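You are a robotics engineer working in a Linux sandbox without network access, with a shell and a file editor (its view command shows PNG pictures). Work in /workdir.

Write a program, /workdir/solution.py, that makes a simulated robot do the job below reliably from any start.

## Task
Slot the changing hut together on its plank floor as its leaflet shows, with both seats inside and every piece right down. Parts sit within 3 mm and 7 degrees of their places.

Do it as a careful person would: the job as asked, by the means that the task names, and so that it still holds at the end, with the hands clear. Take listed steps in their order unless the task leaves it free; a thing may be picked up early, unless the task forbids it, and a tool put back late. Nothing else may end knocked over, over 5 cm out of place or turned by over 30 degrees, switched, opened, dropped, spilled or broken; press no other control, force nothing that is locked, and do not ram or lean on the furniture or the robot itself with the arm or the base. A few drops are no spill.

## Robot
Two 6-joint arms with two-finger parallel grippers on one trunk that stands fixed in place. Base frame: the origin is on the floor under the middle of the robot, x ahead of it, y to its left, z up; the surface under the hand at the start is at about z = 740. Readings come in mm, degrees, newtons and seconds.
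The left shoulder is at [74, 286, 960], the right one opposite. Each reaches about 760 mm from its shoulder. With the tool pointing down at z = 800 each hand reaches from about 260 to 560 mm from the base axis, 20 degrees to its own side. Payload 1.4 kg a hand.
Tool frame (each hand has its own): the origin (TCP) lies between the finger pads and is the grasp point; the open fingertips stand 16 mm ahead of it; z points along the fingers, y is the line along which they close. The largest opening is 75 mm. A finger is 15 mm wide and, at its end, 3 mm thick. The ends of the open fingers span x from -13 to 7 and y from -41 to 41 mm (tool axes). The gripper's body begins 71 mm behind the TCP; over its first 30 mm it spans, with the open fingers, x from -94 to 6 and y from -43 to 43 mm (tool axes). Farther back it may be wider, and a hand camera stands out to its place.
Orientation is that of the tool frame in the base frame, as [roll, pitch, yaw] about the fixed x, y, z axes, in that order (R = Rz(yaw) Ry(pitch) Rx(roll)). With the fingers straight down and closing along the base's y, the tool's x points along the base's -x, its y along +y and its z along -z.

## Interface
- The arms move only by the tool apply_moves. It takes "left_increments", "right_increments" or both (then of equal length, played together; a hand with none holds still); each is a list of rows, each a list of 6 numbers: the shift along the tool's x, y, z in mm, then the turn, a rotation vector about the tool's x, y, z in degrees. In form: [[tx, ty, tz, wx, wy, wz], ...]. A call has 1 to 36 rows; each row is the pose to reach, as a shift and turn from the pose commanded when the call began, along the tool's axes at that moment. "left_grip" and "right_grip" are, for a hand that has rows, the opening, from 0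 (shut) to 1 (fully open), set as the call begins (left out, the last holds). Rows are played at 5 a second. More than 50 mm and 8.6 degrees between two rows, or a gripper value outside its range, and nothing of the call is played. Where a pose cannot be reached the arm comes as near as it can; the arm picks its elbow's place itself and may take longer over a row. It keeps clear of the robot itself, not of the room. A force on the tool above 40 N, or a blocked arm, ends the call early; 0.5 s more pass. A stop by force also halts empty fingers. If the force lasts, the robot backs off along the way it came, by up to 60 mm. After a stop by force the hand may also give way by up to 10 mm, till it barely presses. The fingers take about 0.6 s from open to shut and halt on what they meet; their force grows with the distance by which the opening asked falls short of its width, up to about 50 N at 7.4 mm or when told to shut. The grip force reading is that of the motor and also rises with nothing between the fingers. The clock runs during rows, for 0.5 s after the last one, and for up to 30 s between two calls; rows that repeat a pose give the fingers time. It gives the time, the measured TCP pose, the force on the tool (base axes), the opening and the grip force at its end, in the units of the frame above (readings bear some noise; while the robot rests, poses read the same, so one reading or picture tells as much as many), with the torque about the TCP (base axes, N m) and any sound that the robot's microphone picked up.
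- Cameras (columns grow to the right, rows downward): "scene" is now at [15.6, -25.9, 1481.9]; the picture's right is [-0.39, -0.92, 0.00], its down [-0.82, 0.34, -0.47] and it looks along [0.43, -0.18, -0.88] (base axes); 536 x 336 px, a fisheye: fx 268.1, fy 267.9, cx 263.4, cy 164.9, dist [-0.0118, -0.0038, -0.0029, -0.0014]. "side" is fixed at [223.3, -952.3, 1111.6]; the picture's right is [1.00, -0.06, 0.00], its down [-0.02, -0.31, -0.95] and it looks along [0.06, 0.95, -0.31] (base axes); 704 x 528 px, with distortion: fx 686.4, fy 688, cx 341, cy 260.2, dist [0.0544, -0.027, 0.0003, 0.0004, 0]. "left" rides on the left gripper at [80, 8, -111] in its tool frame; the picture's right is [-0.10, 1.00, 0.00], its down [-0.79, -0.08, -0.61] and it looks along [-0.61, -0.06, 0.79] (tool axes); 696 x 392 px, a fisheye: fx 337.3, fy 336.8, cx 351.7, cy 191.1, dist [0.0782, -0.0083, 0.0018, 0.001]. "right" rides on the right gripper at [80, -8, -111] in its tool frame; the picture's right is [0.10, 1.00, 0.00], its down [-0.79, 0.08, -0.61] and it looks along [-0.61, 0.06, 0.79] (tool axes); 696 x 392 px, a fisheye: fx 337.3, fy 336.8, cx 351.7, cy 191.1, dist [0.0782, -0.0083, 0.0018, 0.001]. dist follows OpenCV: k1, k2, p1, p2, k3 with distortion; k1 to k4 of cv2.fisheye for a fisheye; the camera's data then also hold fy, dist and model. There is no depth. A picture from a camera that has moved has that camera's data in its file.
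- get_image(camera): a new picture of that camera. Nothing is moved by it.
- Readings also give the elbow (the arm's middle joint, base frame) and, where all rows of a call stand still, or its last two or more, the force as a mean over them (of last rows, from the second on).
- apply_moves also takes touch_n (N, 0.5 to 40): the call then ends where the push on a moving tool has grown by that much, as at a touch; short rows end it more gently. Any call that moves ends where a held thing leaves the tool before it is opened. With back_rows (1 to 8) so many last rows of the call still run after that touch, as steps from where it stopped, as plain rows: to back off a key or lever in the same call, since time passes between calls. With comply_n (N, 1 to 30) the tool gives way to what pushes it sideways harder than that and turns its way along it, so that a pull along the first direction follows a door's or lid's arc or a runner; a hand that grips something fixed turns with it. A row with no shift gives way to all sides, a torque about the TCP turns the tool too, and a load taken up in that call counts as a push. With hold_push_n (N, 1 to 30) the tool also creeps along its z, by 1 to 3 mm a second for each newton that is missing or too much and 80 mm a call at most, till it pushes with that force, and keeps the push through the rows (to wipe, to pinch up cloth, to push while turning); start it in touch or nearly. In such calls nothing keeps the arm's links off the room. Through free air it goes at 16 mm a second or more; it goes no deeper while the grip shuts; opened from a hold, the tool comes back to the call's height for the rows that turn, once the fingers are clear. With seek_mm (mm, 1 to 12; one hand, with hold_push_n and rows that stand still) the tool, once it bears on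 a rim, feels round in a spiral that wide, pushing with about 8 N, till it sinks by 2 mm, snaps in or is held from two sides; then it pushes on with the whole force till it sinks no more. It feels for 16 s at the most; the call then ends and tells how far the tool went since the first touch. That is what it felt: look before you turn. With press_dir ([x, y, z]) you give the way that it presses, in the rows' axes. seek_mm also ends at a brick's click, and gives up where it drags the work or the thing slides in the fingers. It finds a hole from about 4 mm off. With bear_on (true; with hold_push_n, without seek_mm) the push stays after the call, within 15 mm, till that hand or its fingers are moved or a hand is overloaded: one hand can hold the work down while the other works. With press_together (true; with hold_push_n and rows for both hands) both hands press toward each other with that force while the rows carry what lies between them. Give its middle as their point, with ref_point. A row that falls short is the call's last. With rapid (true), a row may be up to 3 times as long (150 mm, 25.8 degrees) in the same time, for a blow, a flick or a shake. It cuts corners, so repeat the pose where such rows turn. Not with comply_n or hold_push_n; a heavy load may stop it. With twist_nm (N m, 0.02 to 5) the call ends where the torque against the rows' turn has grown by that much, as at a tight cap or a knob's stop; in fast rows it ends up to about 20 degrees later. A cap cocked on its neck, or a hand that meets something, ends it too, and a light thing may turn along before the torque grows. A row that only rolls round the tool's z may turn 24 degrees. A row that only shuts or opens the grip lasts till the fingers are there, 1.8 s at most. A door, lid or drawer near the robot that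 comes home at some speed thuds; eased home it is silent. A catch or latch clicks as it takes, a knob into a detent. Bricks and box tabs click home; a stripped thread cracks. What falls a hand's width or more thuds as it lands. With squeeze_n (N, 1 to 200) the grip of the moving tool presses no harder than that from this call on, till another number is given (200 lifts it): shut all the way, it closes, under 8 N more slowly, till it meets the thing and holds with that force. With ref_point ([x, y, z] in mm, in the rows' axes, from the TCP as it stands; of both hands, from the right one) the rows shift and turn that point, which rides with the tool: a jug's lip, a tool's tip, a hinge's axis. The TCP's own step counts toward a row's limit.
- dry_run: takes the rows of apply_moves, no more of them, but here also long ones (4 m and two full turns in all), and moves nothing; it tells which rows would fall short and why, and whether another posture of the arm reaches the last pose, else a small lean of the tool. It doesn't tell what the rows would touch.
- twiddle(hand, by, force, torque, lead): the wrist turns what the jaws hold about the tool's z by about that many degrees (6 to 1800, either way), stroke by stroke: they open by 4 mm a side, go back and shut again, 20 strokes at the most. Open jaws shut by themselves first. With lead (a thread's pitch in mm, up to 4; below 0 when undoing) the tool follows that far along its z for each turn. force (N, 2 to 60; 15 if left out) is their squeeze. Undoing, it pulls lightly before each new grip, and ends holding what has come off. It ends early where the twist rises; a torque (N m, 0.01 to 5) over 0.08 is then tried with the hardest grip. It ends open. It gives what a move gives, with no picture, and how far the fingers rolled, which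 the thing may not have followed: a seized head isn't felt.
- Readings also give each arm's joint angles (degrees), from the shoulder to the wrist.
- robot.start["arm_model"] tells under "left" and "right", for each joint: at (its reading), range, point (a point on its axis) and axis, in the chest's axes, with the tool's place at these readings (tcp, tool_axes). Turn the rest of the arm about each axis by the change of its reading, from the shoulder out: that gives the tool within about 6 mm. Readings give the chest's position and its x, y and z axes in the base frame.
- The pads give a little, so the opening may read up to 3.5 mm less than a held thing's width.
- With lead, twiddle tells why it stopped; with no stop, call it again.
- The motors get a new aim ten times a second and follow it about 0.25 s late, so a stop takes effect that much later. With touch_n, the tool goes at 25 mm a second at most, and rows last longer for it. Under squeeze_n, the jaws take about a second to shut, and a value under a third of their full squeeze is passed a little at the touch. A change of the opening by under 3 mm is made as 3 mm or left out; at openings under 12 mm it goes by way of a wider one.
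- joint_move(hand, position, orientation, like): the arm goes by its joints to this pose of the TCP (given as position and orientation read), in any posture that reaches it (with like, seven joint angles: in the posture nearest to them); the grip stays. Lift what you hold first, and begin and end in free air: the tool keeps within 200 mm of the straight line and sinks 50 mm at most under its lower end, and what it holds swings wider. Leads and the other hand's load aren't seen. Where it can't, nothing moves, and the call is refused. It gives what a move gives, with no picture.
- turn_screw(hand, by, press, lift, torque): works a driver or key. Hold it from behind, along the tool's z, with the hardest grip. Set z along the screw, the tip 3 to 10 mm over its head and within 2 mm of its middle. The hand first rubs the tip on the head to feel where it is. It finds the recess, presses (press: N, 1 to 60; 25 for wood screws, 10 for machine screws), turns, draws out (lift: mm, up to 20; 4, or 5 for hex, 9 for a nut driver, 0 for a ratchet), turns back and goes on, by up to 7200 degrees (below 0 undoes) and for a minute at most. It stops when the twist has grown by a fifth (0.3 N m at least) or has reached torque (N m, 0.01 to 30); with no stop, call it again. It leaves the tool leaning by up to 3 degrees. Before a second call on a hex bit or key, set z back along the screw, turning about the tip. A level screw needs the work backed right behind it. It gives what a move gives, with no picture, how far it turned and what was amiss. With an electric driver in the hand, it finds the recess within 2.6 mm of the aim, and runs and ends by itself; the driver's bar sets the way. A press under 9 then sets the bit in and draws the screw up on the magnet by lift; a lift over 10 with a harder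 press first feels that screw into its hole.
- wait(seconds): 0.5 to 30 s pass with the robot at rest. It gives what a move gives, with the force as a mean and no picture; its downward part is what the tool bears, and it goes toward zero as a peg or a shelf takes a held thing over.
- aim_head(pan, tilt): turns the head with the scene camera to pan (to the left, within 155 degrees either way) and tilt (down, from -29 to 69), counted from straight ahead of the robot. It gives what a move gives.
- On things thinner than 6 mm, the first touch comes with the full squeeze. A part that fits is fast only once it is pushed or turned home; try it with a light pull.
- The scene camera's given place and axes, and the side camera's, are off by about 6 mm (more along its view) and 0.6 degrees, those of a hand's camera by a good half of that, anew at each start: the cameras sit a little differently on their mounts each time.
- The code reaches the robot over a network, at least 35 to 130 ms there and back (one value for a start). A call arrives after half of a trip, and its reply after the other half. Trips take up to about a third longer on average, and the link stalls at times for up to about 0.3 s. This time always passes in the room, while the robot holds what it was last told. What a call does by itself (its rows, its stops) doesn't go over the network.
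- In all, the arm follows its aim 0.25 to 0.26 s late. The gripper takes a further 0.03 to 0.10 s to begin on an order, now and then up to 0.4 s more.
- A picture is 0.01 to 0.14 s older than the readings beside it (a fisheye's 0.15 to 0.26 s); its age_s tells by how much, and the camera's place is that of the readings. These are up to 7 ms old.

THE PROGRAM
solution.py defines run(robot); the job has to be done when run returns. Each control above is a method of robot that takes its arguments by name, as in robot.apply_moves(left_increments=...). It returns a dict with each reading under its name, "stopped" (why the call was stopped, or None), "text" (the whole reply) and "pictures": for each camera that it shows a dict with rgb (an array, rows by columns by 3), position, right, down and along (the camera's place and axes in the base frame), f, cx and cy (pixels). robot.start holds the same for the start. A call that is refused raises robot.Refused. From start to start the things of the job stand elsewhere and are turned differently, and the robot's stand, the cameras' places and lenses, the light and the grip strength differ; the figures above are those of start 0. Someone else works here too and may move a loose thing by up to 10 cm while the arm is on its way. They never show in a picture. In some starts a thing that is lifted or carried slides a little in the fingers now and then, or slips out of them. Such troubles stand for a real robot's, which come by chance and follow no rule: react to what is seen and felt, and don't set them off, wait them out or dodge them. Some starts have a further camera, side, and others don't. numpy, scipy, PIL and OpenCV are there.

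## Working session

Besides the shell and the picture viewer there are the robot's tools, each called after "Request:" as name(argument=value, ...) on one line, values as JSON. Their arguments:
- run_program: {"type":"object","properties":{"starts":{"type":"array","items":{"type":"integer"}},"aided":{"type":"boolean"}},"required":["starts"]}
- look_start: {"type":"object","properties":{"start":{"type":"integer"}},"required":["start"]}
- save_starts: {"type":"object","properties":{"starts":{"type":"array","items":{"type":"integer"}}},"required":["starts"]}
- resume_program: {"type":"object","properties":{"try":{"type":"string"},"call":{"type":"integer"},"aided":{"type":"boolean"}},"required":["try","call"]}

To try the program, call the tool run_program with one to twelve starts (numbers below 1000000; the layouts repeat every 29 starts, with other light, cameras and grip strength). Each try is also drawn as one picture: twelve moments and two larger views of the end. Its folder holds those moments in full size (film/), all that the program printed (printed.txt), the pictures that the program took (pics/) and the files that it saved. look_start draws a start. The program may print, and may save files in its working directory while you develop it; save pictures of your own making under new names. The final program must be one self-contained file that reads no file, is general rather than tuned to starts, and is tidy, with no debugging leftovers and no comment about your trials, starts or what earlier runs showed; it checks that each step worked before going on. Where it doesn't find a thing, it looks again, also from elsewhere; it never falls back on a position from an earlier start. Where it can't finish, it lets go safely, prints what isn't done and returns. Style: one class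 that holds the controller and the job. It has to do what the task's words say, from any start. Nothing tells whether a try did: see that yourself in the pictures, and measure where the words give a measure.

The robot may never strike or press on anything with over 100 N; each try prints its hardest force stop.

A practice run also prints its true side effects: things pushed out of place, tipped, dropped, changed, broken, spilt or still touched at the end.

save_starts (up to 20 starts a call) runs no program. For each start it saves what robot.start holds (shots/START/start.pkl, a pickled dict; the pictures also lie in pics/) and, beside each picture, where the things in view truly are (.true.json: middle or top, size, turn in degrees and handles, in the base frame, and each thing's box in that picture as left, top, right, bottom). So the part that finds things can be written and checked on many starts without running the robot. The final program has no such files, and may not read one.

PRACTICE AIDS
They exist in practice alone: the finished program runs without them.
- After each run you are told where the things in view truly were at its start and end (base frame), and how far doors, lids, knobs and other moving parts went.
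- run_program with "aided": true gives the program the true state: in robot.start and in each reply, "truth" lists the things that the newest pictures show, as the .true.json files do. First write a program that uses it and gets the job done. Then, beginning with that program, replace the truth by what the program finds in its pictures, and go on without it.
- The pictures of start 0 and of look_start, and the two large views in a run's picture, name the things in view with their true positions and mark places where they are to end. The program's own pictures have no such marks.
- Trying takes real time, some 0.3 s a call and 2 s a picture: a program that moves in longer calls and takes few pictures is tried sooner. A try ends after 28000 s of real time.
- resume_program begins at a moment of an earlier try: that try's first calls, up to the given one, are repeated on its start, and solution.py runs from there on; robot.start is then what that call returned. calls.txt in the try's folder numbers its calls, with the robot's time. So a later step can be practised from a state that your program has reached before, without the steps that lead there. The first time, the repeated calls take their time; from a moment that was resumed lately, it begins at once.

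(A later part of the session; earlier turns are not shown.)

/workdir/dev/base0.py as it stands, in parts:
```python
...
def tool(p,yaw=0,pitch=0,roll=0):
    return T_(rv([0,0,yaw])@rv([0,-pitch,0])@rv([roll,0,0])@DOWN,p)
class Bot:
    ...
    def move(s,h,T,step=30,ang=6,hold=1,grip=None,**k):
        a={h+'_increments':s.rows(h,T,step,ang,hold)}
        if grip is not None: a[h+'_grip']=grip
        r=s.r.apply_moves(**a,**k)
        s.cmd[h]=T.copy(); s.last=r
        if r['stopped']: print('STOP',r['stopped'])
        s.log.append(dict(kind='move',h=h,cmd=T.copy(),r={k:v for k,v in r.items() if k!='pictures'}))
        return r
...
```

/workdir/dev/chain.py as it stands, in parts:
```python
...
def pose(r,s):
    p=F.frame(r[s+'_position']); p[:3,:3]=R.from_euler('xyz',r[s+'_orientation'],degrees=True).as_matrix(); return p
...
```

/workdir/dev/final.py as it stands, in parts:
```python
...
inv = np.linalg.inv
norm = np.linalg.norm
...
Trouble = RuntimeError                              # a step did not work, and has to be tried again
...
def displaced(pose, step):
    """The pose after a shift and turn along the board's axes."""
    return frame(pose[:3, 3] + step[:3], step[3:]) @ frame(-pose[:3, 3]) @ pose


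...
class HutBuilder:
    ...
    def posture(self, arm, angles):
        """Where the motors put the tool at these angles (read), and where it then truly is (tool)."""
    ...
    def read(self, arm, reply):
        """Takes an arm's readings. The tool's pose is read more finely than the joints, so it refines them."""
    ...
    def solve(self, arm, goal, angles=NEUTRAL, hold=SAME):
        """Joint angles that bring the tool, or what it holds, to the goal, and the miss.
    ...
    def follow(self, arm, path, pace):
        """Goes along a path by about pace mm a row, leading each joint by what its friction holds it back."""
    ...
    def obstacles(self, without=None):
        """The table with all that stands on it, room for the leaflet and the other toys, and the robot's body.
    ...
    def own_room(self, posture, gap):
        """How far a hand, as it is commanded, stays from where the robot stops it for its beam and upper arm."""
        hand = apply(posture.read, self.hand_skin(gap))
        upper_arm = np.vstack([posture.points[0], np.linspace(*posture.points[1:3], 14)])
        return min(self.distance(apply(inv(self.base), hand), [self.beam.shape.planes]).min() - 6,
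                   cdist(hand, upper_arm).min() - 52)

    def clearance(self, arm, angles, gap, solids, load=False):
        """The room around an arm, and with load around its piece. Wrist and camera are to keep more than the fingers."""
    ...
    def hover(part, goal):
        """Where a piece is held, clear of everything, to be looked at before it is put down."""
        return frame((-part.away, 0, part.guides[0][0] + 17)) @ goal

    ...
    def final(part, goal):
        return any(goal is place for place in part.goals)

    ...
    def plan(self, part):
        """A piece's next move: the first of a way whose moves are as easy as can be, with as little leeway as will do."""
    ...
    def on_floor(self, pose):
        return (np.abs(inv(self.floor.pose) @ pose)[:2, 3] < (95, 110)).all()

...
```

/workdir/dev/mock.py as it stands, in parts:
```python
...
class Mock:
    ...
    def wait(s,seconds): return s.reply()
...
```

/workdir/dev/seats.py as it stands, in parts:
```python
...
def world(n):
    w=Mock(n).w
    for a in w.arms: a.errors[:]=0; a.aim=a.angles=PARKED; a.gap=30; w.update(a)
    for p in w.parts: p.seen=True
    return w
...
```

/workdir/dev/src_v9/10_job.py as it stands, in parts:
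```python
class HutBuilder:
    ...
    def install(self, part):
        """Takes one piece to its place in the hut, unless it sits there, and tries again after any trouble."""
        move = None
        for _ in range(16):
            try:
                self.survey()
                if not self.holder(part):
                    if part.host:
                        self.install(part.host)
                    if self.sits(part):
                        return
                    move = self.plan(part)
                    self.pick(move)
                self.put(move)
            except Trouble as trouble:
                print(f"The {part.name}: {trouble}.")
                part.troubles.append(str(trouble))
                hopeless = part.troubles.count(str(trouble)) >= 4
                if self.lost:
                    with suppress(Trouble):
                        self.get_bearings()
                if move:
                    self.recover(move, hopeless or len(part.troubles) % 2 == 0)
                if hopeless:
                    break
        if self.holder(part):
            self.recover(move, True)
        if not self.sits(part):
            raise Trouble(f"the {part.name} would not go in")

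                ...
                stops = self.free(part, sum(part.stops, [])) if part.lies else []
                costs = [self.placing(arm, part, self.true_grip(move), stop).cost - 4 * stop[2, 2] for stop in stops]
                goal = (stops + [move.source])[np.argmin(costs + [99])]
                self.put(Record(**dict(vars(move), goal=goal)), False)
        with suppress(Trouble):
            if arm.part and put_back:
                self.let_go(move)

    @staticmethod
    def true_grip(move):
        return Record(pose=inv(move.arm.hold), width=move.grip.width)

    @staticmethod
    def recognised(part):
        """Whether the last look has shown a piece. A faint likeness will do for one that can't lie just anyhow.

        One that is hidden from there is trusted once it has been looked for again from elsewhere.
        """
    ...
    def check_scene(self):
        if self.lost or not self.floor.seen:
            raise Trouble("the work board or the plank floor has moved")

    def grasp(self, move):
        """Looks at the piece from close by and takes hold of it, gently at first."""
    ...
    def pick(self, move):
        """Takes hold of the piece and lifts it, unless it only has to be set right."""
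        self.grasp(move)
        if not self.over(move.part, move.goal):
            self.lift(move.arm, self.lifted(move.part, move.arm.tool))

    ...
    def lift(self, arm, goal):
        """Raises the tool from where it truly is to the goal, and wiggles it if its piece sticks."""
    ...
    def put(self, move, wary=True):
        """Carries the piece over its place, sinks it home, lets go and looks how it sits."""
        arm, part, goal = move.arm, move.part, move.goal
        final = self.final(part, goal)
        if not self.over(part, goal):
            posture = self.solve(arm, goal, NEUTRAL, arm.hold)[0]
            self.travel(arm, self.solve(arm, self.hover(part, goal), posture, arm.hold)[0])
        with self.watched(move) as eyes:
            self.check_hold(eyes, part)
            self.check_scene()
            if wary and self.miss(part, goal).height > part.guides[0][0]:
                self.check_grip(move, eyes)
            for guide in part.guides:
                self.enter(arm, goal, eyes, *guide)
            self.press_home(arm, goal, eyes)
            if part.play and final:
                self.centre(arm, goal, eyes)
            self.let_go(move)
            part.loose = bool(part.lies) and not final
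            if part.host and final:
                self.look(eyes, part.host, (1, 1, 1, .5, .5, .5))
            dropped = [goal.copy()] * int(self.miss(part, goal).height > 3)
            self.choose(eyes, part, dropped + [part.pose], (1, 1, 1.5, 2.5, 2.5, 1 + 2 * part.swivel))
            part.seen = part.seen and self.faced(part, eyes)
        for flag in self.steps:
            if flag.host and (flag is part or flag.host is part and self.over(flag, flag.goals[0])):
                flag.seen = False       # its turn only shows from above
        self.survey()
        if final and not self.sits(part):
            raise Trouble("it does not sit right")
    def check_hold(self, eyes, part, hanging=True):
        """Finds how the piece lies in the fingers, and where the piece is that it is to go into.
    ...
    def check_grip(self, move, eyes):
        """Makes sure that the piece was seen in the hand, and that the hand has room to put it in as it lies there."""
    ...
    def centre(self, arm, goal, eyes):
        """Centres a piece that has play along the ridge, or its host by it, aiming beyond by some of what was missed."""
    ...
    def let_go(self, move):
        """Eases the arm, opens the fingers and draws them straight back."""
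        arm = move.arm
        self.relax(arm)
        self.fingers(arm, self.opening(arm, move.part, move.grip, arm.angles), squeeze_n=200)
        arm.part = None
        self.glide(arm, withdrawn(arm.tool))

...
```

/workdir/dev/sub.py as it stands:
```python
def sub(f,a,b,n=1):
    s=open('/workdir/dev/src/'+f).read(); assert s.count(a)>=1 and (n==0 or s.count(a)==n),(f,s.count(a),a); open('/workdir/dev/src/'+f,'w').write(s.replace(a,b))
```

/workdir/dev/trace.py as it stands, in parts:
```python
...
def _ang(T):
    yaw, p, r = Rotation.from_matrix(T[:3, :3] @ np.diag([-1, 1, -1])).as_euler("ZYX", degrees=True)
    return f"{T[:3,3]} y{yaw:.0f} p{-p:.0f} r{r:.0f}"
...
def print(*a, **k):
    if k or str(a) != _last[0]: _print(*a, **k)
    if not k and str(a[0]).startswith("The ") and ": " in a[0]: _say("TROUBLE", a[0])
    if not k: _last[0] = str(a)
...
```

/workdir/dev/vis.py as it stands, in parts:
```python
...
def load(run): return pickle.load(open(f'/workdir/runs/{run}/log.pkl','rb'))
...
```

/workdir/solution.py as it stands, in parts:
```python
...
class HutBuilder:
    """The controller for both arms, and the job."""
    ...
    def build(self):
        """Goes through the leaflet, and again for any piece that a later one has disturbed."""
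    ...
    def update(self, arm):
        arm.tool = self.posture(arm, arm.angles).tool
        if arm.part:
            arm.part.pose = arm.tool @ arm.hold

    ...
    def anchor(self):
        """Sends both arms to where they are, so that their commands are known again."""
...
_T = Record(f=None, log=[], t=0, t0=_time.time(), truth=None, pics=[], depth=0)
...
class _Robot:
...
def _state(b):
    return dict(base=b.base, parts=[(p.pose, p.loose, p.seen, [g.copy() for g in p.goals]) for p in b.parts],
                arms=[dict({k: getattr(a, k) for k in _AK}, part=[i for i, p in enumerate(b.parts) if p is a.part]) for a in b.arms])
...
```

```bash
cd /workdir; cat dev/tab.py; cat dev/mockall.sh dev/build.sh; sed -n 1,200p dev/mock.py; sed -n 1,60p dev/vis.py
```

```text
# tab.py PATTERN [N...]: plans the pieces whose names match, with true places
import re
exec(open('/workdir/dev/seats.py').read().split("def chain")[0])
pat,args=args[0],args[1:]
def chain(w,p,routes=True):
    s=''
    for k in range(4):
        t=time.time()
        try: m=w.plan(p)
        except (Trouble,W['Trouble']) as e: return s+f' NONE({time.time()-t:.0f}s)'
        t=time.time()-t
        final=any(m.goal is g for g in p.goals); a=m.arm
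        pl=w.placing(a,p,m.grip,m.goal)
        a.gap=w.opening(a,p,m.grip,m.postures[0]); r1=not routes or w.route(a,m.postures[2]); gap=a.gap
        own=min(w.own_room(w.posture(a,q),gap) for q in m.postures+pl.postures)
        a.aim=a.angles=m.postures[1]; a.part=p; a.hold=inv(m.grip.pose); a.gap=m.grip.width
        r2=not routes or w.route(a,pl.postures[1]); a.part=None; a.aim=a.angles=PARKED
        f=lambda T:''.join(_ang(T).split(']')[1].split()[:3]).replace('r-0','').replace('r0','')
        s+=f" |{a.name[0]}{'W' if m.grip.width>40 else 'S' if m.grip.width==28 else ''} c{m.cost:.0f} {f(p.pose@m.approach)} e{m.postures[0][2]:.0f}>{'' if final else '['+str(round(np.degrees(np.arccos(m.goal[2,2]))))+']'}{f(m.goal@m.grip.pose)} e{pl.postures[0][2]:.0f}{f' o{own:.0f}' if own<10 else ''}{f' L{p.leeway}' if p.leeway else ''}{'' if r1 else ' NOWAY1'}{'' if r2 else ' NOWAY2'}{f' {t:.0f}s' if t>8 else ''}"
        if final: p.pose=m.goal; p.loose=False; return s
        lie=max(p.lies or [SAME],key=lambda l:l[2,:3]@m.goal[2,:3]); p.pose=flat(*m.goal[:2,3],w.ground(*m.goal[:2,3]),np.degrees(np.arctan2(m.goal[1,0],m.goal[0,0])))@lie if p.lies else m.goal
    return s+' LOOP'
for n in map(int,args or range(29)):
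    w=world(n); out=f"{n} {inv(w.base)[:2,3].round().astype(int)}"
    for p in w.steps:
        if re.search(pat,p.name): out+=f"  {p.name[:3].upper()}"+chain(w,p)
        else: p.pose=p.goals[0]; p.loose=False
    print(out,flush=True)
#!/bin/sh
# mockall.sh N...: mock runs, two at a time
cd /workdir
echo "$@" | tr ' ' '\n' | xargs -P2 -I{} sh -c 'timeout 900 python3 dev/mock.py {} > /tmp/mock_{}.out 2>&1'
for n in "$@"; do echo "$n: $(grep -v 'free release' /tmp/mock_$n.out | tail -4 | tr '\n' ' ' | cut -c1-330) hits $(grep -c HIT /tmp/mock/$n/trace.txt)"; done
#!/bin/sh
# build.sh [dev]: concatenates the sources
cd /workdir
cat dev/src/*.py > dev/final.py
if [ "$1" = dev ]; then cat dev/final.py dev/trace.py $2 > solution.py; elif [ "$1" = final ]; then cp dev/final.py solution.py; fi
# mock.py N [Fx Fy]: runs the program against a simple stand-in for the simulator
import sys,os,json,glob,pickle
os.environ['OMP_NUM_THREADS']='1';os.environ['OPENBLAS_NUM_THREADS']='1'
n=int(sys.argv[1])
W={};exec(open('/workdir/dev/final.py').read(),W)
exec(open('/workdir/dev/final.py').read()+open('/workdir/dev/trace.py').read())
cv2.setNumThreads(1)
def layout(n):
    T={}
    for f in glob.glob(f'/workdir/shots/{n}/pics/*.true.json'):
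        for t in list(json.load(open(f)).values())[0] if 'things' not in json.load(open(f)) else json.load(open(f))['things']: T[(t['name'],tuple(t['centre']))]=t
    d=list(T.values()); F=None
    for t in d:
        if t['name']=='plank floor': F=np.array(t['centre'][:2])
    for t in d:
        if F is None and t['name']=='hut work board': F=np.array(t['centre'][:2])+(20,0)
        if F is None and t['name']=='doorway wall': F=np.array(t['centre'][:2])+(-68,245)
    loose=[]
    for t in d:
        if t['name'] in('cabin seat','cabin roof'):
            c=np.array(t['centre'])-(*F,762); h=14 if 'seat' in t['name'] else 30.5
            loose.append((t['name'][6:],flat(*c,t['yaw'])@frame(turn=(t['tilt'],0,0))@frame((0,0,-h))))
    return F,loose
class Mock:
    mock=True
    class Refused(Exception): pass
    def __init__(s,n):
        s.start=pickle.load(open(f'/workdir/shots/{n}/start.pkl','rb')); s.rng=np.random.default_rng(n)
        F,loose=layout(n)
        if len(sys.argv)>3: F=np.array([float(x) for x in sys.argv[2:4]])
        s.w=w=W['HutBuilder'](s); s.k=k=W['HutBuilder'](s); s.t=0
        w.base=w.beam.pose=flat(-F[0],-F[1],-762) if F[0]<500 else inv(flat(485,F[1]-1,762,-3.4)); k.base=np.eye(4)
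        for a in k.arms: a.low=a.low-(3,3,20,2,3,3); a.high=a.high+(3,3,3,2,3,3); a.cmd=k.posture(a,a.angles).read
        for a in w.arms:
            a.errors[:6]=s.rng.normal(0,1.2,6); a.errors[6:12]=(0,.1,.1,.3,.3,0); a.mount=a.mount@frame(s.rng.normal(0,2.5,3),s.rng.normal(0,.2,3)); w.update(a)
        for p in w.parts:
            if p.pose is None:
                i=[i for i,l in enumerate(loose) if l[0]==p.name]
                p.pose=loose.pop(i[0])[1] if i else flat(-38,-245,-16,90) if p.name=='roof' else flat(-150,-120,-16,30)
                if p.name=='seat': p.pose=raised(p.pose,w.ground(*p.pose[:2,3])-apply(p.pose,p.skin)[:,2].min())
        s.homes=[(p.name.split()[-1],q) for p in w.steps for q in p.goals[:1]+([p.pose] if not p.loose else [])]
        s.head=(0,69); s.worst={}
    def reply(s,stopped=None,text=''):
        r=dict(stopped=stopped,text=text,time=s.t,pictures={})
        for a,b in zip(s.k.arms,s.w.arms):
            T=s.k.posture(a,b.angles).read; q=np.zeros(7); q[JOINTS]=b.angles
            r.update({a.name+'_position':T[:3,3].round(1),a.name+'_orientation':Rotation.from_matrix(T[:3,:3]).as_euler('xyz',degrees=True).round(1),a.name+'_joint angles':q.round(1),a.name+'_finger_gap':b.gap,a.name+'_wrist_force':[0,0,0]})
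        return r
    def aim_head(s,pan,tilt): s.head=(pan,tilt); return s.reply()
    def wait(s,seconds): return s.reply()
    def joint_move(s,hand,position,orientation,like):
        a=s.k.arms[hand=='right']; a.cmd=frame(position); a.cmd[:3,:3]=Rotation.from_euler('xyz',orientation,degrees=True).as_matrix(); return s.reply()
    def apply_moves(s,**kw):
        w=s.w; text=''
        for a,b in zip(s.k.arms,w.arms):
            rows=kw.get(a.name+'_increments')
            if rows is None: continue
            assert 1<=len(rows)<=36
            g=kw.get(a.name+'_grip')
            if g is not None:
                assert 0<=g<=1
                b.gap=75*g
                if b.part and g>0:
                    p=b.part; b.part=None
                    near=[q for nm,q in s.homes if nm==p.name.split()[-1] and norm((q[:3,3]-p.pose[:3,3])*(1,1,.4))<4]
                    if near: p.pose=min((near[0]@flat(0,0,0,t) for t in(0,180)),key=lambda q:norm(difference(q,p.pose)))
                    else:
                        yaw=np.degrees(np.arctan2(p.pose[1,0],p.pose[0,0])); lie=max(p.lies or [SAME],key=lambda l:l[2,:3]@p.pose[2,:3])
                        print('  mock: free release',p.name,six(p.pose)); p.pose=flat(*p.pose[:2,3],w.ground(*p.pose[:2,3]),yaw)@lie
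                if g==0 and b.part: b.gap=b.was
                elif g==0:
                    for p in w.steps:
                        P=apply(inv(b.tool)@p.pose,p.skin); m=(P[:,2]<16)&(P[:,2]>-30)&(P[:,0]<6)&(P[:,0]>P[:,2]-22)&(np.abs(P[:,1])<b.was/2+1)
                        if m.sum()>2:
                            h=inv(b.tool)@p.pose; j=np.abs(h[1,:3]).argmax(); y=h[:3,j]*np.sign(h[1,j])
                            h=frame(turn=np.degrees(np.cross(y,(0,1,0))))@h; P=apply(h,p.skin); y0=(P[:,1].max()+P[:,1].min())/2 if p.name!='roof' else h[1,3]
                            b.hold=frame((0,-y0,0))@h; b.part=p; b.gap=(np.ptp(P[:,1]) if p.name!='roof' else 14)-.7
                b.was=b.gap
            c0=a.cmd; prev=np.eye(4)
            o=w.other(b); solids=[x for i,x in enumerate(w.obstacles(b.part)) if i not in(4,5)]+[x.shape.planes@inv(x.pose) for x in w.hand(o.tool,o.gap)]
            for i,r in enumerate(rows):
                D=frame(r[:3],r[3:]); d=difference(prev,D); prev=D
                if norm(d[:3])>50 or norm(d[3:])>8.6: raise s.Refused(str(d))
                a.cmd=c0@D; a.angles,miss=s.k.solve(a,a.cmd,a.angles)
                if norm(miss)>2: text='hand out of reach'; print('  mock: out of reach',a.angles,miss)
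                if i%2==0 and len(rows)>3 and not (b.part and norm(b.part.pose[:2,3]-_T.move.goal[:2,3])<25):
                    po=w.posture(b,a.angles); pts=apply(po.tool,np.vstack([x+(0,sd*b.gap/2,0) for sd,x in w.finger_skin.items()]+[w.palm_skin]))
                    if b.part and rows and norm(d[:3])>12: pts=np.vstack([pts,apply(po.tool@b.hold,b.part.skin)])
                    ds=w.distance(pts,solids)
                    if ds.min()<-1.4: _say('  mock: HIT',a.name,round(ds.min(),1),pts[ds.argmin()],b.part and b.part.name)
            b.angles=a.angles+s.rng.normal(0,.04,6); w.update(b)
            if b.part:
                p=b.part; near=[q for nm,q in s.homes if nm==p.name.split()[-1] and norm((q[:3,3]-p.pose[:3,3])*(1,1,.2))<3]
                dz=near[0][2,3]-p.pose[2,3] if near else w.ground(*p.pose[:2,3])-apply(p.pose,p.skin)[:,2].min() if p.lies else 0
                if dz>0: b.angles=w.solve(b,raised(b.tool,dz),b.angles)[0]; w.update(b)
            s.t+=.2*len(rows)+.6
        return s.reply(None,text)
    def get_image(s,camera):
        w=s.w; P=dict(s.start['pictures'][camera])
        if camera=='scene':
            given=frame((15,0,1471),(0,0,s.head[0]))@frame(turn=(0,s.head[1],0))@np.array([[0,0,1,0],[-1,0,0,0],[0,-1,0,0],[0,0,0,1.]])
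            pose=w.base@given@frame((3,-4,5),(.4,-.4,.3))
        else:
            b=w.arms[camera=='right']; pose=b.tool@b.mount; given=inv(w.base)@pose
        P.update(position=given[:3,3],right=given[:3,0],down=given[:3,1],along=given[:3,2])
        things=[w.board,w.beam]+w.parts+[x for a in w.arms for x in w.hand(a.tool,a.gap)]
        im=w.render(w.lens_of(camera,P),pose,[(x.shape,x.pose) for x in things])[0]
        P['rgb']=np.clip(cv2.GaussianBlur(im.astype('f4'),(0,0),.8)*.85+s.rng.normal(0,2,im.shape),0,255).astype('u1'); s.t+=.1
        return dict(pictures={camera:P},text='')
if __name__=='__main__':
    d='/tmp/mock/'+'_'.join(sys.argv[1:]); os.makedirs(d,exist_ok=True); os.chdir(d)
    m=Mock(n); run(m)
    print(sys.argv[1:],'sim',round(m.t),'real',round(_time.time()-_T.t0),'pics',len(_T.pics),[p.name for p in m.w.steps if min(norm(q.goals[0][:3,3]-p.pose[:3,3]) for q in m.w.steps if q.name==p.name)>1])
# vis.py RUN look#[l|r][:x0,y0,x1,y1] ... : pictures of looks, re-fitted, beside the drawing
import sys,os,pickle
os.environ['OMP_NUM_THREADS']='1'
exec(open('/workdir/dev/final.py').read())
np.set_printoptions(precision=1, suppress=True, linewidth=200, floatmode="fixed")
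def load(run): return pickle.load(open(f'/workdir/runs/{run}/log.pkl','rb'))
def restore(L,i):
    e=L['log'][i]; pics=iter(L['pics'][e['pic']:])
    def get_image(camera):
        d,png=next(pics); return dict(pictures={camera:dict(d,rgb=cv2.imdecode(png,1))})
    b=HutBuilder(Record(start=L['start'],get_image=get_image)); s=e['state']
    b.base=b.beam.pose=s['base']
    old=len(s['parts'])<len(b.parts)
    for p,(pose,loose,*m) in zip(b.parts[old:],s['parts']):
        p.pose,p.loose=pose,loose; p.seen=m[0] if m else pose is not None
        if m: p.goals=m[1]
    e=dict(e,part=[i+old for i in e['part']])
    for a,d in zip(b.arms,s['arms']):
        vars(a).update(d); a.part=b.parts[d['part'][0]+old] if d['part'] else None
    return b,e
def relook(L,i):
    b,e=restore(L,i)
    arms=[b.arms[n=='right'] for n in e['arms']]
    return b,b.look(arms,b.parts[e['part'][0]] if e['part'] else None,e['spread'],e['improve'])
if __name__=='__main__':
    L=load(sys.argv[1]); rows=[]; both='-d' in sys.argv
    for a in [x for x in sys.argv[2:] if x[0]!='-']:
        a,_,crop=a.partition(':'); cam=a[-1]; i=int(a[:-1])
        if both:
            b,views=relook(L,i); v=[v for v in views if v.camera[0]==cam][0]; ims=[v.rgb,v.drawing]
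        else:
            e=L['log'][i]; ims=[cv2.imdecode(L['pics'][e['pic']+[n[0] for n in e['arms']].index(cam)][1],1)]
        for im in ims:
            if crop: x0,y0,x1,y1=map(int,crop.split(',')); im=cv2.resize(im[y0:y1,x0:x1],(696,392),interpolation=cv2.INTER_CUBIC)
            im=im.copy(); cv2.putText(im,a,(4,14),0,.5,(255,255,0)); rows.append(im)
    if len(rows)%2: rows.append(rows[0]*0)
    cv2.imwrite('/tmp/v.png',np.vstack([np.hstack(rows[i:i+2]) for i in range(0,len(rows),2)])[...,::-1])
```

```bash
cd /workdir; cat > /tmp/e.py <<'EOF'
import sys
sys.path.insert(0,'dev')
from sub import sub
sub('10_job.py','''                    move = self.plan(part)
                    self.pick(move)
''','''                    move = self.plan(part)
                    if part.host and not self.final(part, move.goal) and self.on_floor(move.goal) == self.on_floor(part.pose):
                        self.twirl(move)
                        continue
                    self.pick(move)
''')
sub('10_job.py','''    @staticmethod
    def squared(''','''    def twirl(self, move):
        """Turns the flag where it stands. Its foot stays in the hole."""
        arm = move.arm
        self.grasp(move)
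        first, last = (np.degrees(np.arctan2(-tool[0, 1], tool[1, 1])) for tool in (arm.tool, move.goal @ move.grip.pose))
        path = [arm.aim]
        for yaw in np.linspace(first - last, 0, 40):
            path.append(self.solve(arm, displaced(move.goal, (0, 0, 2, 0, 0, yaw)), path[-1], arm.hold)[0])
        self.follow(arm, path, 12)
        self.let_go(move)
        move.part.pose, move.part.seen = move.goal.copy(), False

    @staticmethod
    def squared(''')
sub('10_job.py','''            self.check_hold(eyes, part)
            self.check_scene()
            if wary and self.miss(part, goal).height > part.guides[0][0]:
                self.check_grip(move, eyes)
''','''            hanging = self.miss(part, goal).height > part.guides[0][0]
            self.check_hold(eyes, part, hanging)
            self.check_scene()
            if wary and hanging:
                self.check_grip(move, eyes)
''')
sub('10_job.py','''                self.centre(arm, goal, eyes)
            self.let_go(move)
''','''                self.centre(arm, goal, eyes)
            if final and self.miss(part, goal).height > 5.5 and len(part.troubles) < 2:
                self.lift(arm, self.hover(part, goal) @ inv(arm.hold))
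                raise Trouble("it does not go right down")
            self.let_go(move)
''')
EOF
python3 /tmp/e.py; dev/build.sh dev; sed -n 1,30p dev/seats.py
cat > /tmp/tw.py <<'EOF'
import re
exec(open('/workdir/dev/seats.py').read().split("def chain")[0])
for n in map(int,args or range(29)):
    w=world(n); out=f"{n} {inv(w.base)[:2,3].round().astype(int)}"
    for p in w.steps[:-1]: p.pose=p.goals[0]; p.loose=False
    p=w.steps[-1]; m=w.plan(p); arm=m.arm
    if w.final(p,m.goal): print(out,'direct',round(m.cost,1)); continue
    hold=inv(m.grip.pose); tool=p.pose@m.approach
    first,last=(np.degrees(np.arctan2(-t[0,1],t[1,1])) for t in (tool,m.goal@m.grip.pose))
    q=m.postures[0]; ms=[];cl=[];own=[];st=[];el=[]
    for yaw in np.linspace(first-last,0,40):
        q2,miss=w.solve(arm,displaced(m.goal,(0,0,2,0,0,yaw)),q,hold); st.append(np.abs(q2-q).max()); q=q2
        ms.append([norm(miss[:3]),norm(miss[3:])]); cl.append(w.clearance(arm,q,6,w.obstacles(p))); own.append(w.own_room(w.posture(arm,q),6)); el.append(q[2])
    print(out,arm.name,_ang(tool),'>',round(last),'miss',np.max(ms,0),'clear',round(min(cl),1),'own',round(min(own)),'step',round(max(st),1),'elbow',round(min(el)),round(max(el)),flush=True)
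EOF
python3 /tmp/tw.py
```

```text
# seats.py [N...]: plans the seats of layouts, with true places
import sys,os,time
args=sys.argv[1:]; sys.argv=['x','0']
exec(open('/workdir/dev/mock.py').read().split("if __name__")[0])
exec(open('/workdir/dev/final.py').read())
def world(n):
    w=Mock(n).w
    for a in w.arms: a.errors[:]=0; a.aim=a.angles=PARKED; a.gap=30; w.update(a)
    for p in w.parts: p.seen=True
    return w
def chain(w,p):
    s=''
    for k in range(4):
        t=time.time()
        try: m=w.plan(p)
        except (Trouble,W['Trouble']) as e: return s+f' NONE({time.time()-t:.0f}s)'
        final=any(m.goal is g for g in p.goals); a=m.arm
        a.gap=w.opening(a,p,m.grip,m.postures[0]); r1=w.route(a,m.postures[2]); gap=a.gap
        a.aim=a.angles=m.postures[1]; a.part=p; a.hold=inv(m.grip.pose); a.gap=m.grip.width
        r2=w.route(a,list(w.stations(a,m.goal@m.grip.pose,w.hover(p,m.goal)@m.grip.pose))[1][0]); a.part=None; a.aim=a.angles=PARKED
        f=lambda T:' '.join(_ang(T).split(']')[1].split()[:3])
        s+=f" | {a.name[0]} w{m.grip.width}/{gap:.0f} c{m.cost:.0f} {f(p.pose@m.approach)} -> {'' if final else (m.goal[:2,3].round().tolist(),round(np.degrees(np.arccos(m.goal[2,2]))))} {f(m.goal@m.grip.pose)}{'' if r1 else ' NOWAY1'}{'' if r2 else ' NOWAY2'} {time.time()-t:.0f}s"
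        if final: p.pose=m.goal; p.loose=False; return s
        lie=max(p.lies or [SAME],key=lambda l:l[2,:3]@m.goal[2,:3]); p.pose=flat(*m.goal[:2,3],w.ground(*m.goal[:2,3]),np.degrees(np.arctan2(m.goal[1,0],m.goal[0,0])))@lie if p.lies else m.goal
    return s+' LOOP'
if __name__=='__main__':
  for n in map(int,args or range(29)):
    w=world(n)
    for p in w.steps[:2]: print(n,(inv(w.base)@p.pose)[:2,3].round(),chain(w,p),flush=True)
0 [ 360 -130] left [-55.0 292.7  24.9] y90 p6 r0 > -90 miss [0.0 0.7] clear 14.3 own 20 step 4.8 elbow 127 132
1 [485 -81] left [-55.0 292.7  24.9] y-90 p29 r0 > 90 miss [0.0 0.0] clear 14.0 own 122 step 5.2 elbow 92 119
2 [410 -80] left [-55.0 292.7  24.9] y90 p21 r0 > -90 miss [0.0 0.0] clear 13.9 own 38 step 5.1 elbow 118 137
3 [485 -31] left [-55.0 292.7  24.9] y90 p21 r0 > -45 miss [0.0 0.0] clear 13.9 own 130 step 3.8 elbow 99 116
4 [360 -80] direct 5.1
5 [ 360 -130] left [-55.0 292.7  24.9] y90 p6 r0 > -90 miss [0.0 0.7] clear 14.3 own 20 step 4.8 elbow 127 132
6 [360  20] direct 1.6
7 [360 -30] direct 1.8
8 [360  70] direct 1.6
9 [410 -80] left [-55.0 292.7  24.9] y90 p21 r0 > -90 miss [0.0 0.0] clear 13.9 own 38 step 5.1 elbow 118 137
10 [ 460 -130] left [-55.0 292.7  24.9] y90 p16 r0 > -90 miss [0.0 0.0] clear 13.9 own 96 step 4.9 elbow 102 115
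11 [360  70] direct 1.6
12 [460 -30] direct 5.8
13 [485 -31] left [-55.0 292.7  24.9] y90 p21 r0 > -45 miss [0.0 0.0] clear 13.9 own 130 step 3.8 elbow 99 116
14 [460  70] direct 2.8
15 [360  20] direct 1.6
16 [360  20] direct 1.6
17 [360 -80] direct 5.1
18 [485 -31] left [-55.0 292.7  24.9] y90 p21 r0 > -45 miss [0.0 0.0] clear 13.9 own 130 step 3.8 elbow 99 116
19 [460 -30] direct 5.8
20 [460 -80] left [-55.0 292.7  24.9] y90 p21 r0 > -90 miss [0.0 0.0] clear 13.9 own 88 step 5.0 elbow 105 125
21 [460 -30] direct 5.8
22 [460 -80] left [-55.0 292.7  24.9] y90 p21 r0 > -90 miss [0.0 0.0] clear 13.9 own 88 step 5.0 elbow 105 125
23 [360  70] direct 1.6
24 [410 -80] left [-55.0 292.7  24.9] y90 p21 r0 > -90 miss [0.0 0.0] clear 13.9 own 38 step 5.1 elbow 118 137
25 [410 -30] direct 2.7
26 [410 -30] direct 2.7
27 [410 -30] direct 2.7
28 [360 -80] direct 5.1
```

```bash
cd /workdir; ls -lt dev/*.py | head -20; cat dev/e14.py; echo ----; cat dev/rf.py | head -30; grep -n "PLAN.*flag" runs/030_*/trace.txt | cut -c1-100; sed -n 440,448p runs/030_start117/calls.txt | cut -c1-200
```

```text
-rw-r--r-- 1 agent agent 94654 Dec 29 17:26 dev/final.py
-rw-r--r-- 1 agent agent  1920 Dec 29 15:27 dev/tab.py
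-rw-r--r-- 1 agent agent  1509 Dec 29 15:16 dev/watch.py
-rw-r--r-- 1 agent agent   856 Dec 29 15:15 dev/rf.py
-rw-r--r-- 1 agent agent   677 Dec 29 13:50 dev/ends.py
-rw-r--r-- 1 agent agent  7692 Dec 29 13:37 dev/mock.py
-rw-r--r-- 1 agent agent   812 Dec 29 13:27 dev/e14.py
-rw-r--r-- 1 agent agent  1220 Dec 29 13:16 dev/osc.py
-rw-r--r-- 1 agent agent  1122 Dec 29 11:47 dev/chain.py
-rw-r--r-- 1 agent agent   926 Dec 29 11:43 dev/e13.py
-rw-r--r-- 1 agent agent   624 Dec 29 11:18 dev/fl.py
-rw-r--r-- 1 agent agent  6406 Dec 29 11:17 dev/trace.py
-rw-r--r-- 1 agent agent  1295 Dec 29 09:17 dev/e12.py
-rw-r--r-- 1 agent agent  1667 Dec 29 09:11 dev/e11.py
-rw-r--r-- 1 agent agent  1145 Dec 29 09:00 dev/e10.py
-rw-r--r-- 1 agent agent  1728 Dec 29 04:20 dev/seats.py
-rw-r--r-- 1 agent agent  2029 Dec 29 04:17 dev/vis.py
-rw-r--r-- 1 agent agent  2087 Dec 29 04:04 dev/e9.py
-rw-r--r-- 1 agent agent   899 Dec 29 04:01 dev/sum.py
-rw-r--r-- 1 agent agent  1466 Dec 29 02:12 dev/e8.py
def dev_run(b):
    for arm in b.arms: b.hurry(arm, list(np.linspace(arm.aim, PARKED, 20)))
    arm = b.arms[1]
    arm.low[2] = 20
    def wob():
        ps=[]
        for i in range(6):
            r=b.robot.wait(seconds=.5+.07*i); ps.append(r['right_position'])
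        b.read(arm,r)
        return np.round(np.ptp(ps[2:],axis=0).max(),1)
    for e in 52,48,44,41,38,35,32,28:
        q=np.array([-25,55-(e-33)*.4,e,78,100,78.])
        q0=np.array([-25,20,70,70,100,40.])
        try:
            b.follow(arm,list(np.linspace(arm.aim,q0,12)),28)
            b.follow(arm,list(np.linspace(arm.aim,q,12)),28); w1=wob()
            b.shake(arm,[q,q],4); w2=wob()
            print(e,w1,w2,arm.angles,flush=True)
        except Trouble as t: print(e,t)
    b.follow(arm,list(np.linspace(arm.aim,PARKED,12)),28)
----
# rf.py RUN...: the roof's offset from its place (board axes) in the states before the looks since it was first there
import sys,pickle
exec(open('/workdir/dev/final.py').read())
np.set_printoptions(precision=1, suppress=True, linewidth=200, floatmode="fixed")
for run in sys.argv[1:]:
    L=pickle.load(open(f'/workdir/runs/{run}/log.pkl','rb')); last=None; print(run)
    for i,e in list(enumerate(L['log']))+[(9999,dict(kind='look',state=L['end'],part=[]))]:
        if e['kind']!='look': continue
        pose,loose,seen,goals=e['state']['parts'][-2]
        if pose is None or loose or any(a["part"]==[12] for a in e['state']['arms']): continue
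        d=min((difference(g,pose) for g in goals),key=norm); s=str(d[[0,1,2,5]])
        if last is None or np.abs(d-last).max()>.25: print('  ',i,d,'floor',six(e['state']['parts'][0][0])[[0,1,5]]); last=d
runs/030_start104/trace.txt:339:[ 1070|2400] PLAN c418 flag left final=True cost 0.0 w6 from [-55.0 
runs/030_start110/trace.txt:372:[ 1259|2707] PLAN c450 flag left final=True cost 0.0 w6 from [-55.0 
runs/030_start110/trace.txt:412:[ 1377|3011] PLAN c512 flag left final=True cost 1.0 w6 from [ 29.0 
runs/030_start113/trace.txt:380:[ 1318|2658] PLAN c476 flag left final=True cost 0.3 w6 from [-55.0 
runs/030_start113/trace.txt:420:[ 1430|2883] PLAN c532 flag right final=True cost 0.0 w6 from [ 29.2
runs/030_start113/trace.txt:453:[ 1516|3233] PLAN c585 flag right final=True cost 1.0 w6 from [ 31.0
runs/030_start117/trace.txt:359:[ 1210|2578] PLAN c444 flag left final=False cost 0.0 w6 from [-55.0
runs/030_start117/trace.txt:503:[ 1603|3430] PLAN c658 flag left final=False cost 0.0 w6 from [-54.8
runs/030_start62/trace.txt:370:[ 1276|2653] PLAN c460 flag left final=False cost 0.3 w6 from [-55.0 
runs/030_start62/trace.txt:402:[ 1384|2846] PLAN c505 flag right final=True cost 0.0 w6 from [-55.7 
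runs/030_start66/trace.txt:394:[ 1414|2871] PLAN c495 flag left final=True cost 0.0 w6 from [-55.0 2
runs/030_start94/trace.txt:382:[ 1333|2774] PLAN c484 flag left final=True cost 0.0 w6 from [-55.0 2
runs/030_start94/trace.txt:420:[ 1445|3028] PLAN c542 flag right final=True cost 0.0 w6 from [ 29.2 
runs/030_start94/trace.txt:447:[ 1522|3272] PLAN c583 flag right final=True cost 1.0 w6 from [ 30.2 
runs/030_start96/trace.txt:389:[ 1308|2718] PLAN c491 flag left final=False cost 0.0 w6 from [-55.0 
runs/030_start96/trace.txt:412:[ 1393|2845] PLAN c523 flag right final=True cost 0.7 w6 from [-55.4 
runs/030_start97/trace.txt:338:[ 1216|2541] PLAN c423 flag left final=False cost 0.3 w6 from [-55.0 
runs/030_start97/trace.txt:361:[ 1302|2657] PLAN c455 flag right final=True cost 0.7 w6 from [-54.8 
runs/030_start98/trace.txt:345:[ 1235|2535] PLAN c431 flag left final=True cost 0.0 w6 from [-55.0 2
440 1200.2 s apply_moves
441 1203.2 s apply_moves
442 1203.3 s get_image
443 1203.3 s get_image
444 1209.5 s apply_moves
445 1217.9 s apply_moves
446 1224.0 s apply_moves
447 1230.4 s apply_moves
448 1230.4 s get_image
```

```bash
cd /workdir; grep -l "pickle\|_state" dev/e*.py; cat dev/e13.py dev/e12.py | head -60; ls runs | head -80 | tr '\n' ' '; head -5 runs/030_start117/calls.txt; ls runs/030_start117
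```

```text
dev/e3.py
dev/e6.py
dev/e7.py
dev/e8.py
dev/e9.py
def dev_run(b):
    L, R = b.arms
    for arm in b.arms:
        b.follow(arm, list(np.linspace(arm.aim, PARKED, 20)), 28)
    def show(tag, arm):
        print(tag, 'joints', arm.aim - arm.angles, 'off', difference(b.posture(arm, arm.angles).read, b.posture(arm, arm.aim).read), _T.last[arm.name + '_wrist_force'], _T.last[arm.name + '_wrist_torque'])
    b.shake(L, [L.aim, L.aim], 3); show('parked', L)
    b.shake(R, [R.aim, R.aim], 3); show('parked R', R)
    for j2, j3, j5, j6 in (10, 60, 52, -83), (40, 27, 52, -83), (40, 27, 90, 0), (10, 60, 40, -83):
        q = np.array([-10, j2, j3, 55, j5, j6 * 1.])
        b.follow(L, list(np.linspace(L.aim, q, 20)), 28); show(f'before {j2} {j3} {j5} {j6}', L)
        q2 = q + (0, 0, 0, 25, 0, 0)
        b.follow(L, list(np.linspace(L.aim, q2, 20)), 28); show(f'   wrist', L)
        b.follow(L, list(np.linspace(L.aim, q, 20)), 28); show(f'   back', L)
        b.anchor(L)

def dev_run(b):
    for arm in b.arms:
        b.follow(arm, list(np.linspace(arm.aim, PARKED, 20)), 28)
    left, right = b.arms
    rng = np.random.default_rng(0)
    tip = frame((0, 0, 30))
    for arm, at, yaw, pitch in ((left, (470, -30, 945), -90, 50), (left, (515, -30, 945), -90, 50), (left, (515, -70, 945), -90, 65), (left, (390, 20, 945), -90, 30), (right, (380, -100, 930), 0, 10)):
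        goal = b.base @ hand_pose(at, yaw, pitch)
        q, miss = b.solve(arm, goal)
        up = b.solve(arm, raised(goal, 40), q)[0]
        b.follow(arm, list(np.linspace(arm.aim, up, 20)), 28)
        _say(arm.name, at, "q", q, "miss", miss)
        off = lambda g: difference(g @ tip, arm.tool @ tip)[:3]
        for pace, length in (8, 20), (3, 20), (8, 35), (14, 35):
            s = f"  pace {pace:2d}/{length}"
            for trial in range(5):
                if trial in (0, 3):
                    b.follow(arm, b.line(arm, arm.aim, frame((*rng.normal(0, 7, 2), length)) @ goal), 8)
                    s += " |"
                b.follow(arm, b.line(arm, arm.aim, raised(goal, length)), 8)
                b.follow(arm, b.line(arm, arm.aim, goal), pace)
                s += f" {off(goal)}"
            _say(s)
        b.follow(arm, [arm.aim] + list(np.linspace(up, PARKED, 20)), 28)
003_start0 004_start15 005_start15 005_start25 006_start15 007_start15 008_start25 009_start7 010_start25 011_start15 011_start25 012_start25 013_start0 013_start15 013_start25 013_start3 014_start29 014_start31 014_start32 014_start36 014_start41 014_start44 014_start49 014_start54 015_start0 016_start30 016_start33 016_start37 016_start38 016_start39 016_start40 016_start54 016_start58 017_start30 017_start32 018_start34 018_start35 018_start42 018_start43 018_start47 018_start52 018_start55 018_start59 018_start67 018_start69 019_start0 019_start34 020_start42 020_start67 021_start34 021_start67 022_start42 022_start43 022_start45 022_start46 022_start48 022_start52 022_start67 022_start69 023_start46 024_start0 025_start0 026_start46 027_start50 027_start51 027_start53 027_start56 027_start57 027_start68 027_start71 027_start75 028_start52 028_start68 029_start61 029_start62 029_start64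 029_start66 029_start68 029_start70 029_start72 1 4.2 s apply_moves
2 7.7 s apply_moves
3 9.0 s aim_head
4 9.8 s joint_move
5 10.5 s joint_move
calls.txt
film
film.png
log.pkl
pics
printed.txt
solution.py
trace.txt
```

```bash
cd /workdir; cat > dev/resume.py <<'EOF'
# resume.py RUN CALL: builds a dev solution that goes on from that call of a run, with the state that the run had
import sys,pickle,base64,zlib,os
import numpy as np
run,call=sys.argv[1],int(sys.argv[2])
L=pickle.load(open(f'/workdir/runs/{run}/log.pkl','rb'))
e=next(e for e in L['log'] if e['kind']=='look' and e['n']>=call)
start=dict(L['start']); start['pictures']={k:dict(v,rgb=np.zeros_like(v['rgb'])) for k,v in start['pictures'].items()}
blob=base64.b64encode(zlib.compress(pickle.dumps((start,e['state'])))).decode()
open('/tmp/res.py','w').write(f'''
import base64, zlib
_START, _STATE = _pickle.loads(zlib.decompress(base64.b64decode("{blob}")))
def run(robot):
    _T.f = open("trace.txt", "w")
    r = _Robot(robot); r.start = _START
    b = HutBuilder(r); s = _STATE
    b.base = b.beam.pose = s["base"]
    for p, (pose, loose, seen, goals) in zip(b.parts, s["parts"]):
        p.pose, p.loose, p.seen = pose, loose, seen
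        for g, h in zip(p.goals, goals): g[:] = h
    now = r.wait(seconds=.5)
    for a, d in zip(b.arms, s["arms"]):
        vars(a).update(d); a.part = None; a.mounted = True
        b.read(a, now)
    b.anchor()
    b.get_bearings = b.draw_nearer = lambda: None
    hurry = b.hurry
    skip = [2]
    def first(arm, path):
        if skip[0]: skip[0] -= 1
        else: hurry(arm, path)
    b.hurry = first
    try:
        (globals().get("dev_run") or _dev_build)(b)
    finally:
        _pickle.dump(dict(log=_T.log, pics=_T.pics, start=_START, end=_state(b)), open("log.pkl", "wb"))
'''+(open(sys.argv[3]).read() if len(sys.argv)>3 else ''))
os.system('/workdir/dev/build.sh dev /tmp/res.py')
EOF
python3 dev/resume.py 030_start117 444; wc solution.py; (timeout 560 python3 dev/mock.py 1 > /tmp/mock_1.out 2>&1; tail -3 /tmp/mock_1.out; grep -A25 "PLAN.*flag" /tmp/mock/1/trace.txt | cut -c1-200 | head -50)
```

```text
  1876  12796 128085 solution.py
The hut is built.
['1'] sim 795 real 270 pics 118 []
[  678| 246] PLAN c340 flag left final=False cost 0.0 w6 from [-55.0 292.7  24.9] y-90 p29 r0 to [-55.0 288.7  25.0] y90 p27 r0 (5.0s)
[  678| 246]     opening 42.0
[  679| 246]   route right -> [-193.0 -383.1  284.5] y-32 p26 r0 top 284 (0.1s)
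[  685| 246]   route left -> [-55.0 321.7  77.4] y-90 p29 r0 top 277 (0.1s)
[  691| 247]   look#300 c344 l 1.00/701,1.00/83,R1.00/13 [0.0 0.0 0.2 0.0 0.0 0.0] | 1.00/50 moved [ 0.0  0.0 -0.0 -0.0  0.0  0.0] togoal [  -0.0   -0.0   -0.0    9.5    0.0 -179.7]
[  694| 247]     glide c345 e99 off [-0.1  0.0  0.3] F [0 0 0]
[  696| 247]     glide c346 e100 off [-0.2  0.4  0.1] F [0 0 0]
[  698| 247]   shut c347 gap 5.006339140108608
[  699| 247]   shut c348 gap 5.006339140108608
[  717| 247]     opening 42.0
[  722| 247]     glide c354 e84 off [ 0.2 -0.2 -0.0] F [0 0 0]
[  722| 247] FIND flag
[  723| 247]   route left -> [-50.4 275.5 116.5] y0 p-10 r-0 top 116 (0.1s)
[  728| 248]   look#313 c357 l 1.00/349,1.00/413,R1.00/176 [-0.1  0.0  0.0 -0.0  0.0  0.1] | 1.00/37 moved [-0.0  0.1 -0.0  0.0 -6.0 -0.0] togoal [-0.0  0.1 -0.0  0.0 -6.0 -0.0]
[  728| 251] PLAN c357 flag right final=True cost 2.7 w6 from [-54.9 293.4  34.9] y90 p46 r-0 to [ 30.0  -0.9 162.0] y90 p52 r0 (3.3s)
[  728| 251]     opening 42.0
[  729| 251]   route left -> [-238.5  521.4  276.7] y39 p26 r1 top 277 (0.1s)
[  733| 252]   route right -> [-55.0 250.2  76.6] y90 p46 r-0 top 285 (0.1s)
[  741| 252]   look#317 c361 r 0.99/193,0.00/0,R0.00/0 [ 0.0 -0.1 -0.2  0.1 -0.1  0.0] | 1.00/55 moved [-0.0  0.1 -0.0  0.1  0.0 -0.0] togoal [-284.6  -84.8 -137.1    0.1   -6.0   -0.0]
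[  743| 252]     glide c362 e45 off [-0.5 -0.3 -0.7] F [0 0 0]
[  746| 252]     glide c363 e37 off [ 0.3 -0.2  0.2] F [0 0 0]
[  747| 252]   shut c364 gap 5.006339669113296
[  749| 252]   shut c365 gap 5.006339669113296
[  752| 252]     glide c367 e37 off [ 0.4 -0.3  0.3] F [0 0 0] togoal [-285.7  -84.6 -108.8    0.5   -5.5   -0.3]
[  752| 253]   route right -> [ 30.0  -0.4 192.4] y90 p52 r-0 top 200 (0.2s)
[  756| 258]   vantage [-171.0  -38.9  102.7] y-55 p55 r0 (5.4s)
[  764| 259]   look#327 c372 l 1.00/223,0.99/83 [-0.1  0.0 -0.1 -0.0  0.0 -0.0] r 1.00/126,0.00/0 [-0.0  0.1  0.0  0.0  0.0 -0.0] | 1.00/309 moved [ 0.0 -0.0  0.0  0.0 -0.0  0.0] togoal [  1.7   0.0 -
[  764| 261]   look#328 c374 l 1.00/222,0.99/83,R1.00/185 [ 0.0  0.0 -0.0 -0.0 -0.0  0.0] r 1.00/127,0.00/0,R1.00/119 [-0.0 -0.0  0.0 -0.0  0.0  0.0] | 1.00/98 inhand [-0.6 -0.0  0.2  0.2 -0.1 -0.1] t
[  766| 261]     glide c375 e69 off [0.1 0.2 0.8] F [0 0 0] togoal [-1.3  0.2 28.8  0.1  0.1  0.1]
[  769| 261]     glide c376 e73 off [-0.1  0.1 -0.2] F [0 0 0] togoal [-0.2 -0.1  4.8 -0.0  0.0  0.0]
[  769| 262]   look#331 c378 l 1.00/224,1.00/83 [ 0.0 -0.0  0.0 -0.0 -0.0  0.0] r 1.00/124,0.00/0 [ 0.1  0.1 -0.1  0.0 -0.1  0.0] | 1.00/342 moved [-0.1 -0.1 -0.0 -0.0 -0.0 -0.0] togoal [  1.7   0.0 -
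[  769| 263]   look#332 c380 l 1.00/220,0.99/82,R1.00/182 [-0.0  0.0 -0.0  0.0  0.0  0.0] r 1.00/138,0.00/0,R1.00/155 [-0.0 -0.0  0.1 -0.0  0.0 -0.0] | 1.00/75 inhand [-0.0  0.0  0.0  0.0 -0.0  0.0] t
[  771| 265]   look#334 c383 l 1.00/222,1.00/83 [ 0.0 -0.0 -0.0 -0.0 -0.0 -0.0] r 1.00/124,0.00/0 [-0.0 -0.0  0.1 -0.0  0.0 -0.0] | 1.00/351 moved [ 0.1 -0.0  0.0  0.0  0.0  0.0] togoal [  1.7   0.0 -
[  771| 266]   look#335 c385 l 1.00/220,1.00/82,R1.00/181 [-0.0  0.0  0.0  0.0  0.0  0.0] r 1.00/135,0.00/0,R1.00/165 [ 0.1 -0.0 -0.1  0.0 -0.0  0.0] | 1.00/68 inhand [-0.0  0.0 -0.0  0.0  0.0 -0.0] t
[  771| 266]   centre
[  773| 266]     opening 42.0
[  777| 266]     glide c388 e68 off [ 0.4 -0.4 -0.0] F [0 0 0]
[  777| 267]   look#339 c390 l 1.00/221,1.00/83 [-0.0 -0.0 -0.1 -0.0  0.0 -0.0] r 1.00/132,0.00/0 [ 0.1 -0.2 -0.1 -0.0  0.0  0.0] | 1.00/310 moved [ 0.1  0.3  0.0  0.0 -0.0  0.0] togoal [  1.7   0.1 -
[  777| 269]   look#340 c392 l 1.00/219,0.99/83,R1.00/182 [ 0.0  0.0  0.0  0.0 -0.0  0.0] r 0.99/133,0.00/0,R1.00/115 [ 0.0  0.0 -0.0 -0.0 -0.0 -0.0] | 1.00/114 moved [ 0.9 -0.1 -0.1 -0.0  0.0  0.2] t
[  784| 269] FIND flag
```

Request:
resume_program(try="030_start117", call=444)

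```text
start 117: the program ran to its end; ended at 1490 s after 123 calls; force stops 0; side effects: none; picture: runs/031_start117/film.png
truly, at the start (base frame, mm): cabin seat middle [359.0, -307.0, 760.0], turned 157.0 degrees; cabin seat middle [334.0, -439.0, 760.0], turned -97.0 degrees; striped gable middle [570.0, 90.0, 809.0], turned 0.0 degrees; striped gable middle [570.0, 140.0, 809.0], turned 0.0 degrees; striped gable middle [570.0, 190.0, 809.0], turned 0.0 degrees; plain cabin wall middle [625.0, -325.0, 787.0], turned -90.0 degrees; doorway wall middle [578.0, -325.0, 787.0], turned -90.0 degrees; pink cabin door middle [455.0, 90.0, 783.0], turned 0.0 degrees; purple cabin door middle [455.0, 140.0, 783.0], turned 0.0 degrees; picket fence middle [375.0, 100.0, 772.0], turned -90.0 degrees; picket fence middle [375.0, 190.0, 772.0], turned -90.0 degrees; cabin roof middle [483.0, -439.0, 776.0], turned -86.0 degrees; pennant flag middle [455.0, 225.0, 779.0], turned 90.0 degrees; plank floor middle [510.0, -80.0, 754.0], turned -90.0 degrees; hut work board middle [490.0, -80.0, 750.0], turned -90.0 degrees
truly, at the end (base frame, mm): cabin seat middle [537.0, -54.0, 765.0], turned 85.0 degrees; cabin seat middle [532.0, -124.0, 765.0], turned 85.0 degrees; striped gable middle [511.0, -157.0, 811.0], turned -4.0 degrees; striped gable middle [515.0, -87.0, 811.0], turned -4.0 degrees; striped gable middle [520.0, -17.0, 811.0], turned -4.0 degrees; plain cabin wall middle [555.0, -90.0, 800.0], turned -94.0 degrees; doorway wall middle [475.0, -84.0, 800.0], turned -94.0 degrees; pink cabin door middle [458.0, -30.0, 785.0], turned -5.0 degrees; purple cabin door middle [451.0, -136.0, 785.0], turned -4.0 degrees; picket fence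 middle [398.0, -152.0, 774.0], turned -94.0 degrees; picket fence middle [407.0, -8.0, 774.0], turned -94.0 degrees; cabin roof middle [515.0, -85.0, 858.0], turned 86.0 degrees; pennant flag middle [514.0, -101.0, 905.0], turned -93.0 degrees
The flag: it does not sit right.
The hut is built.
```

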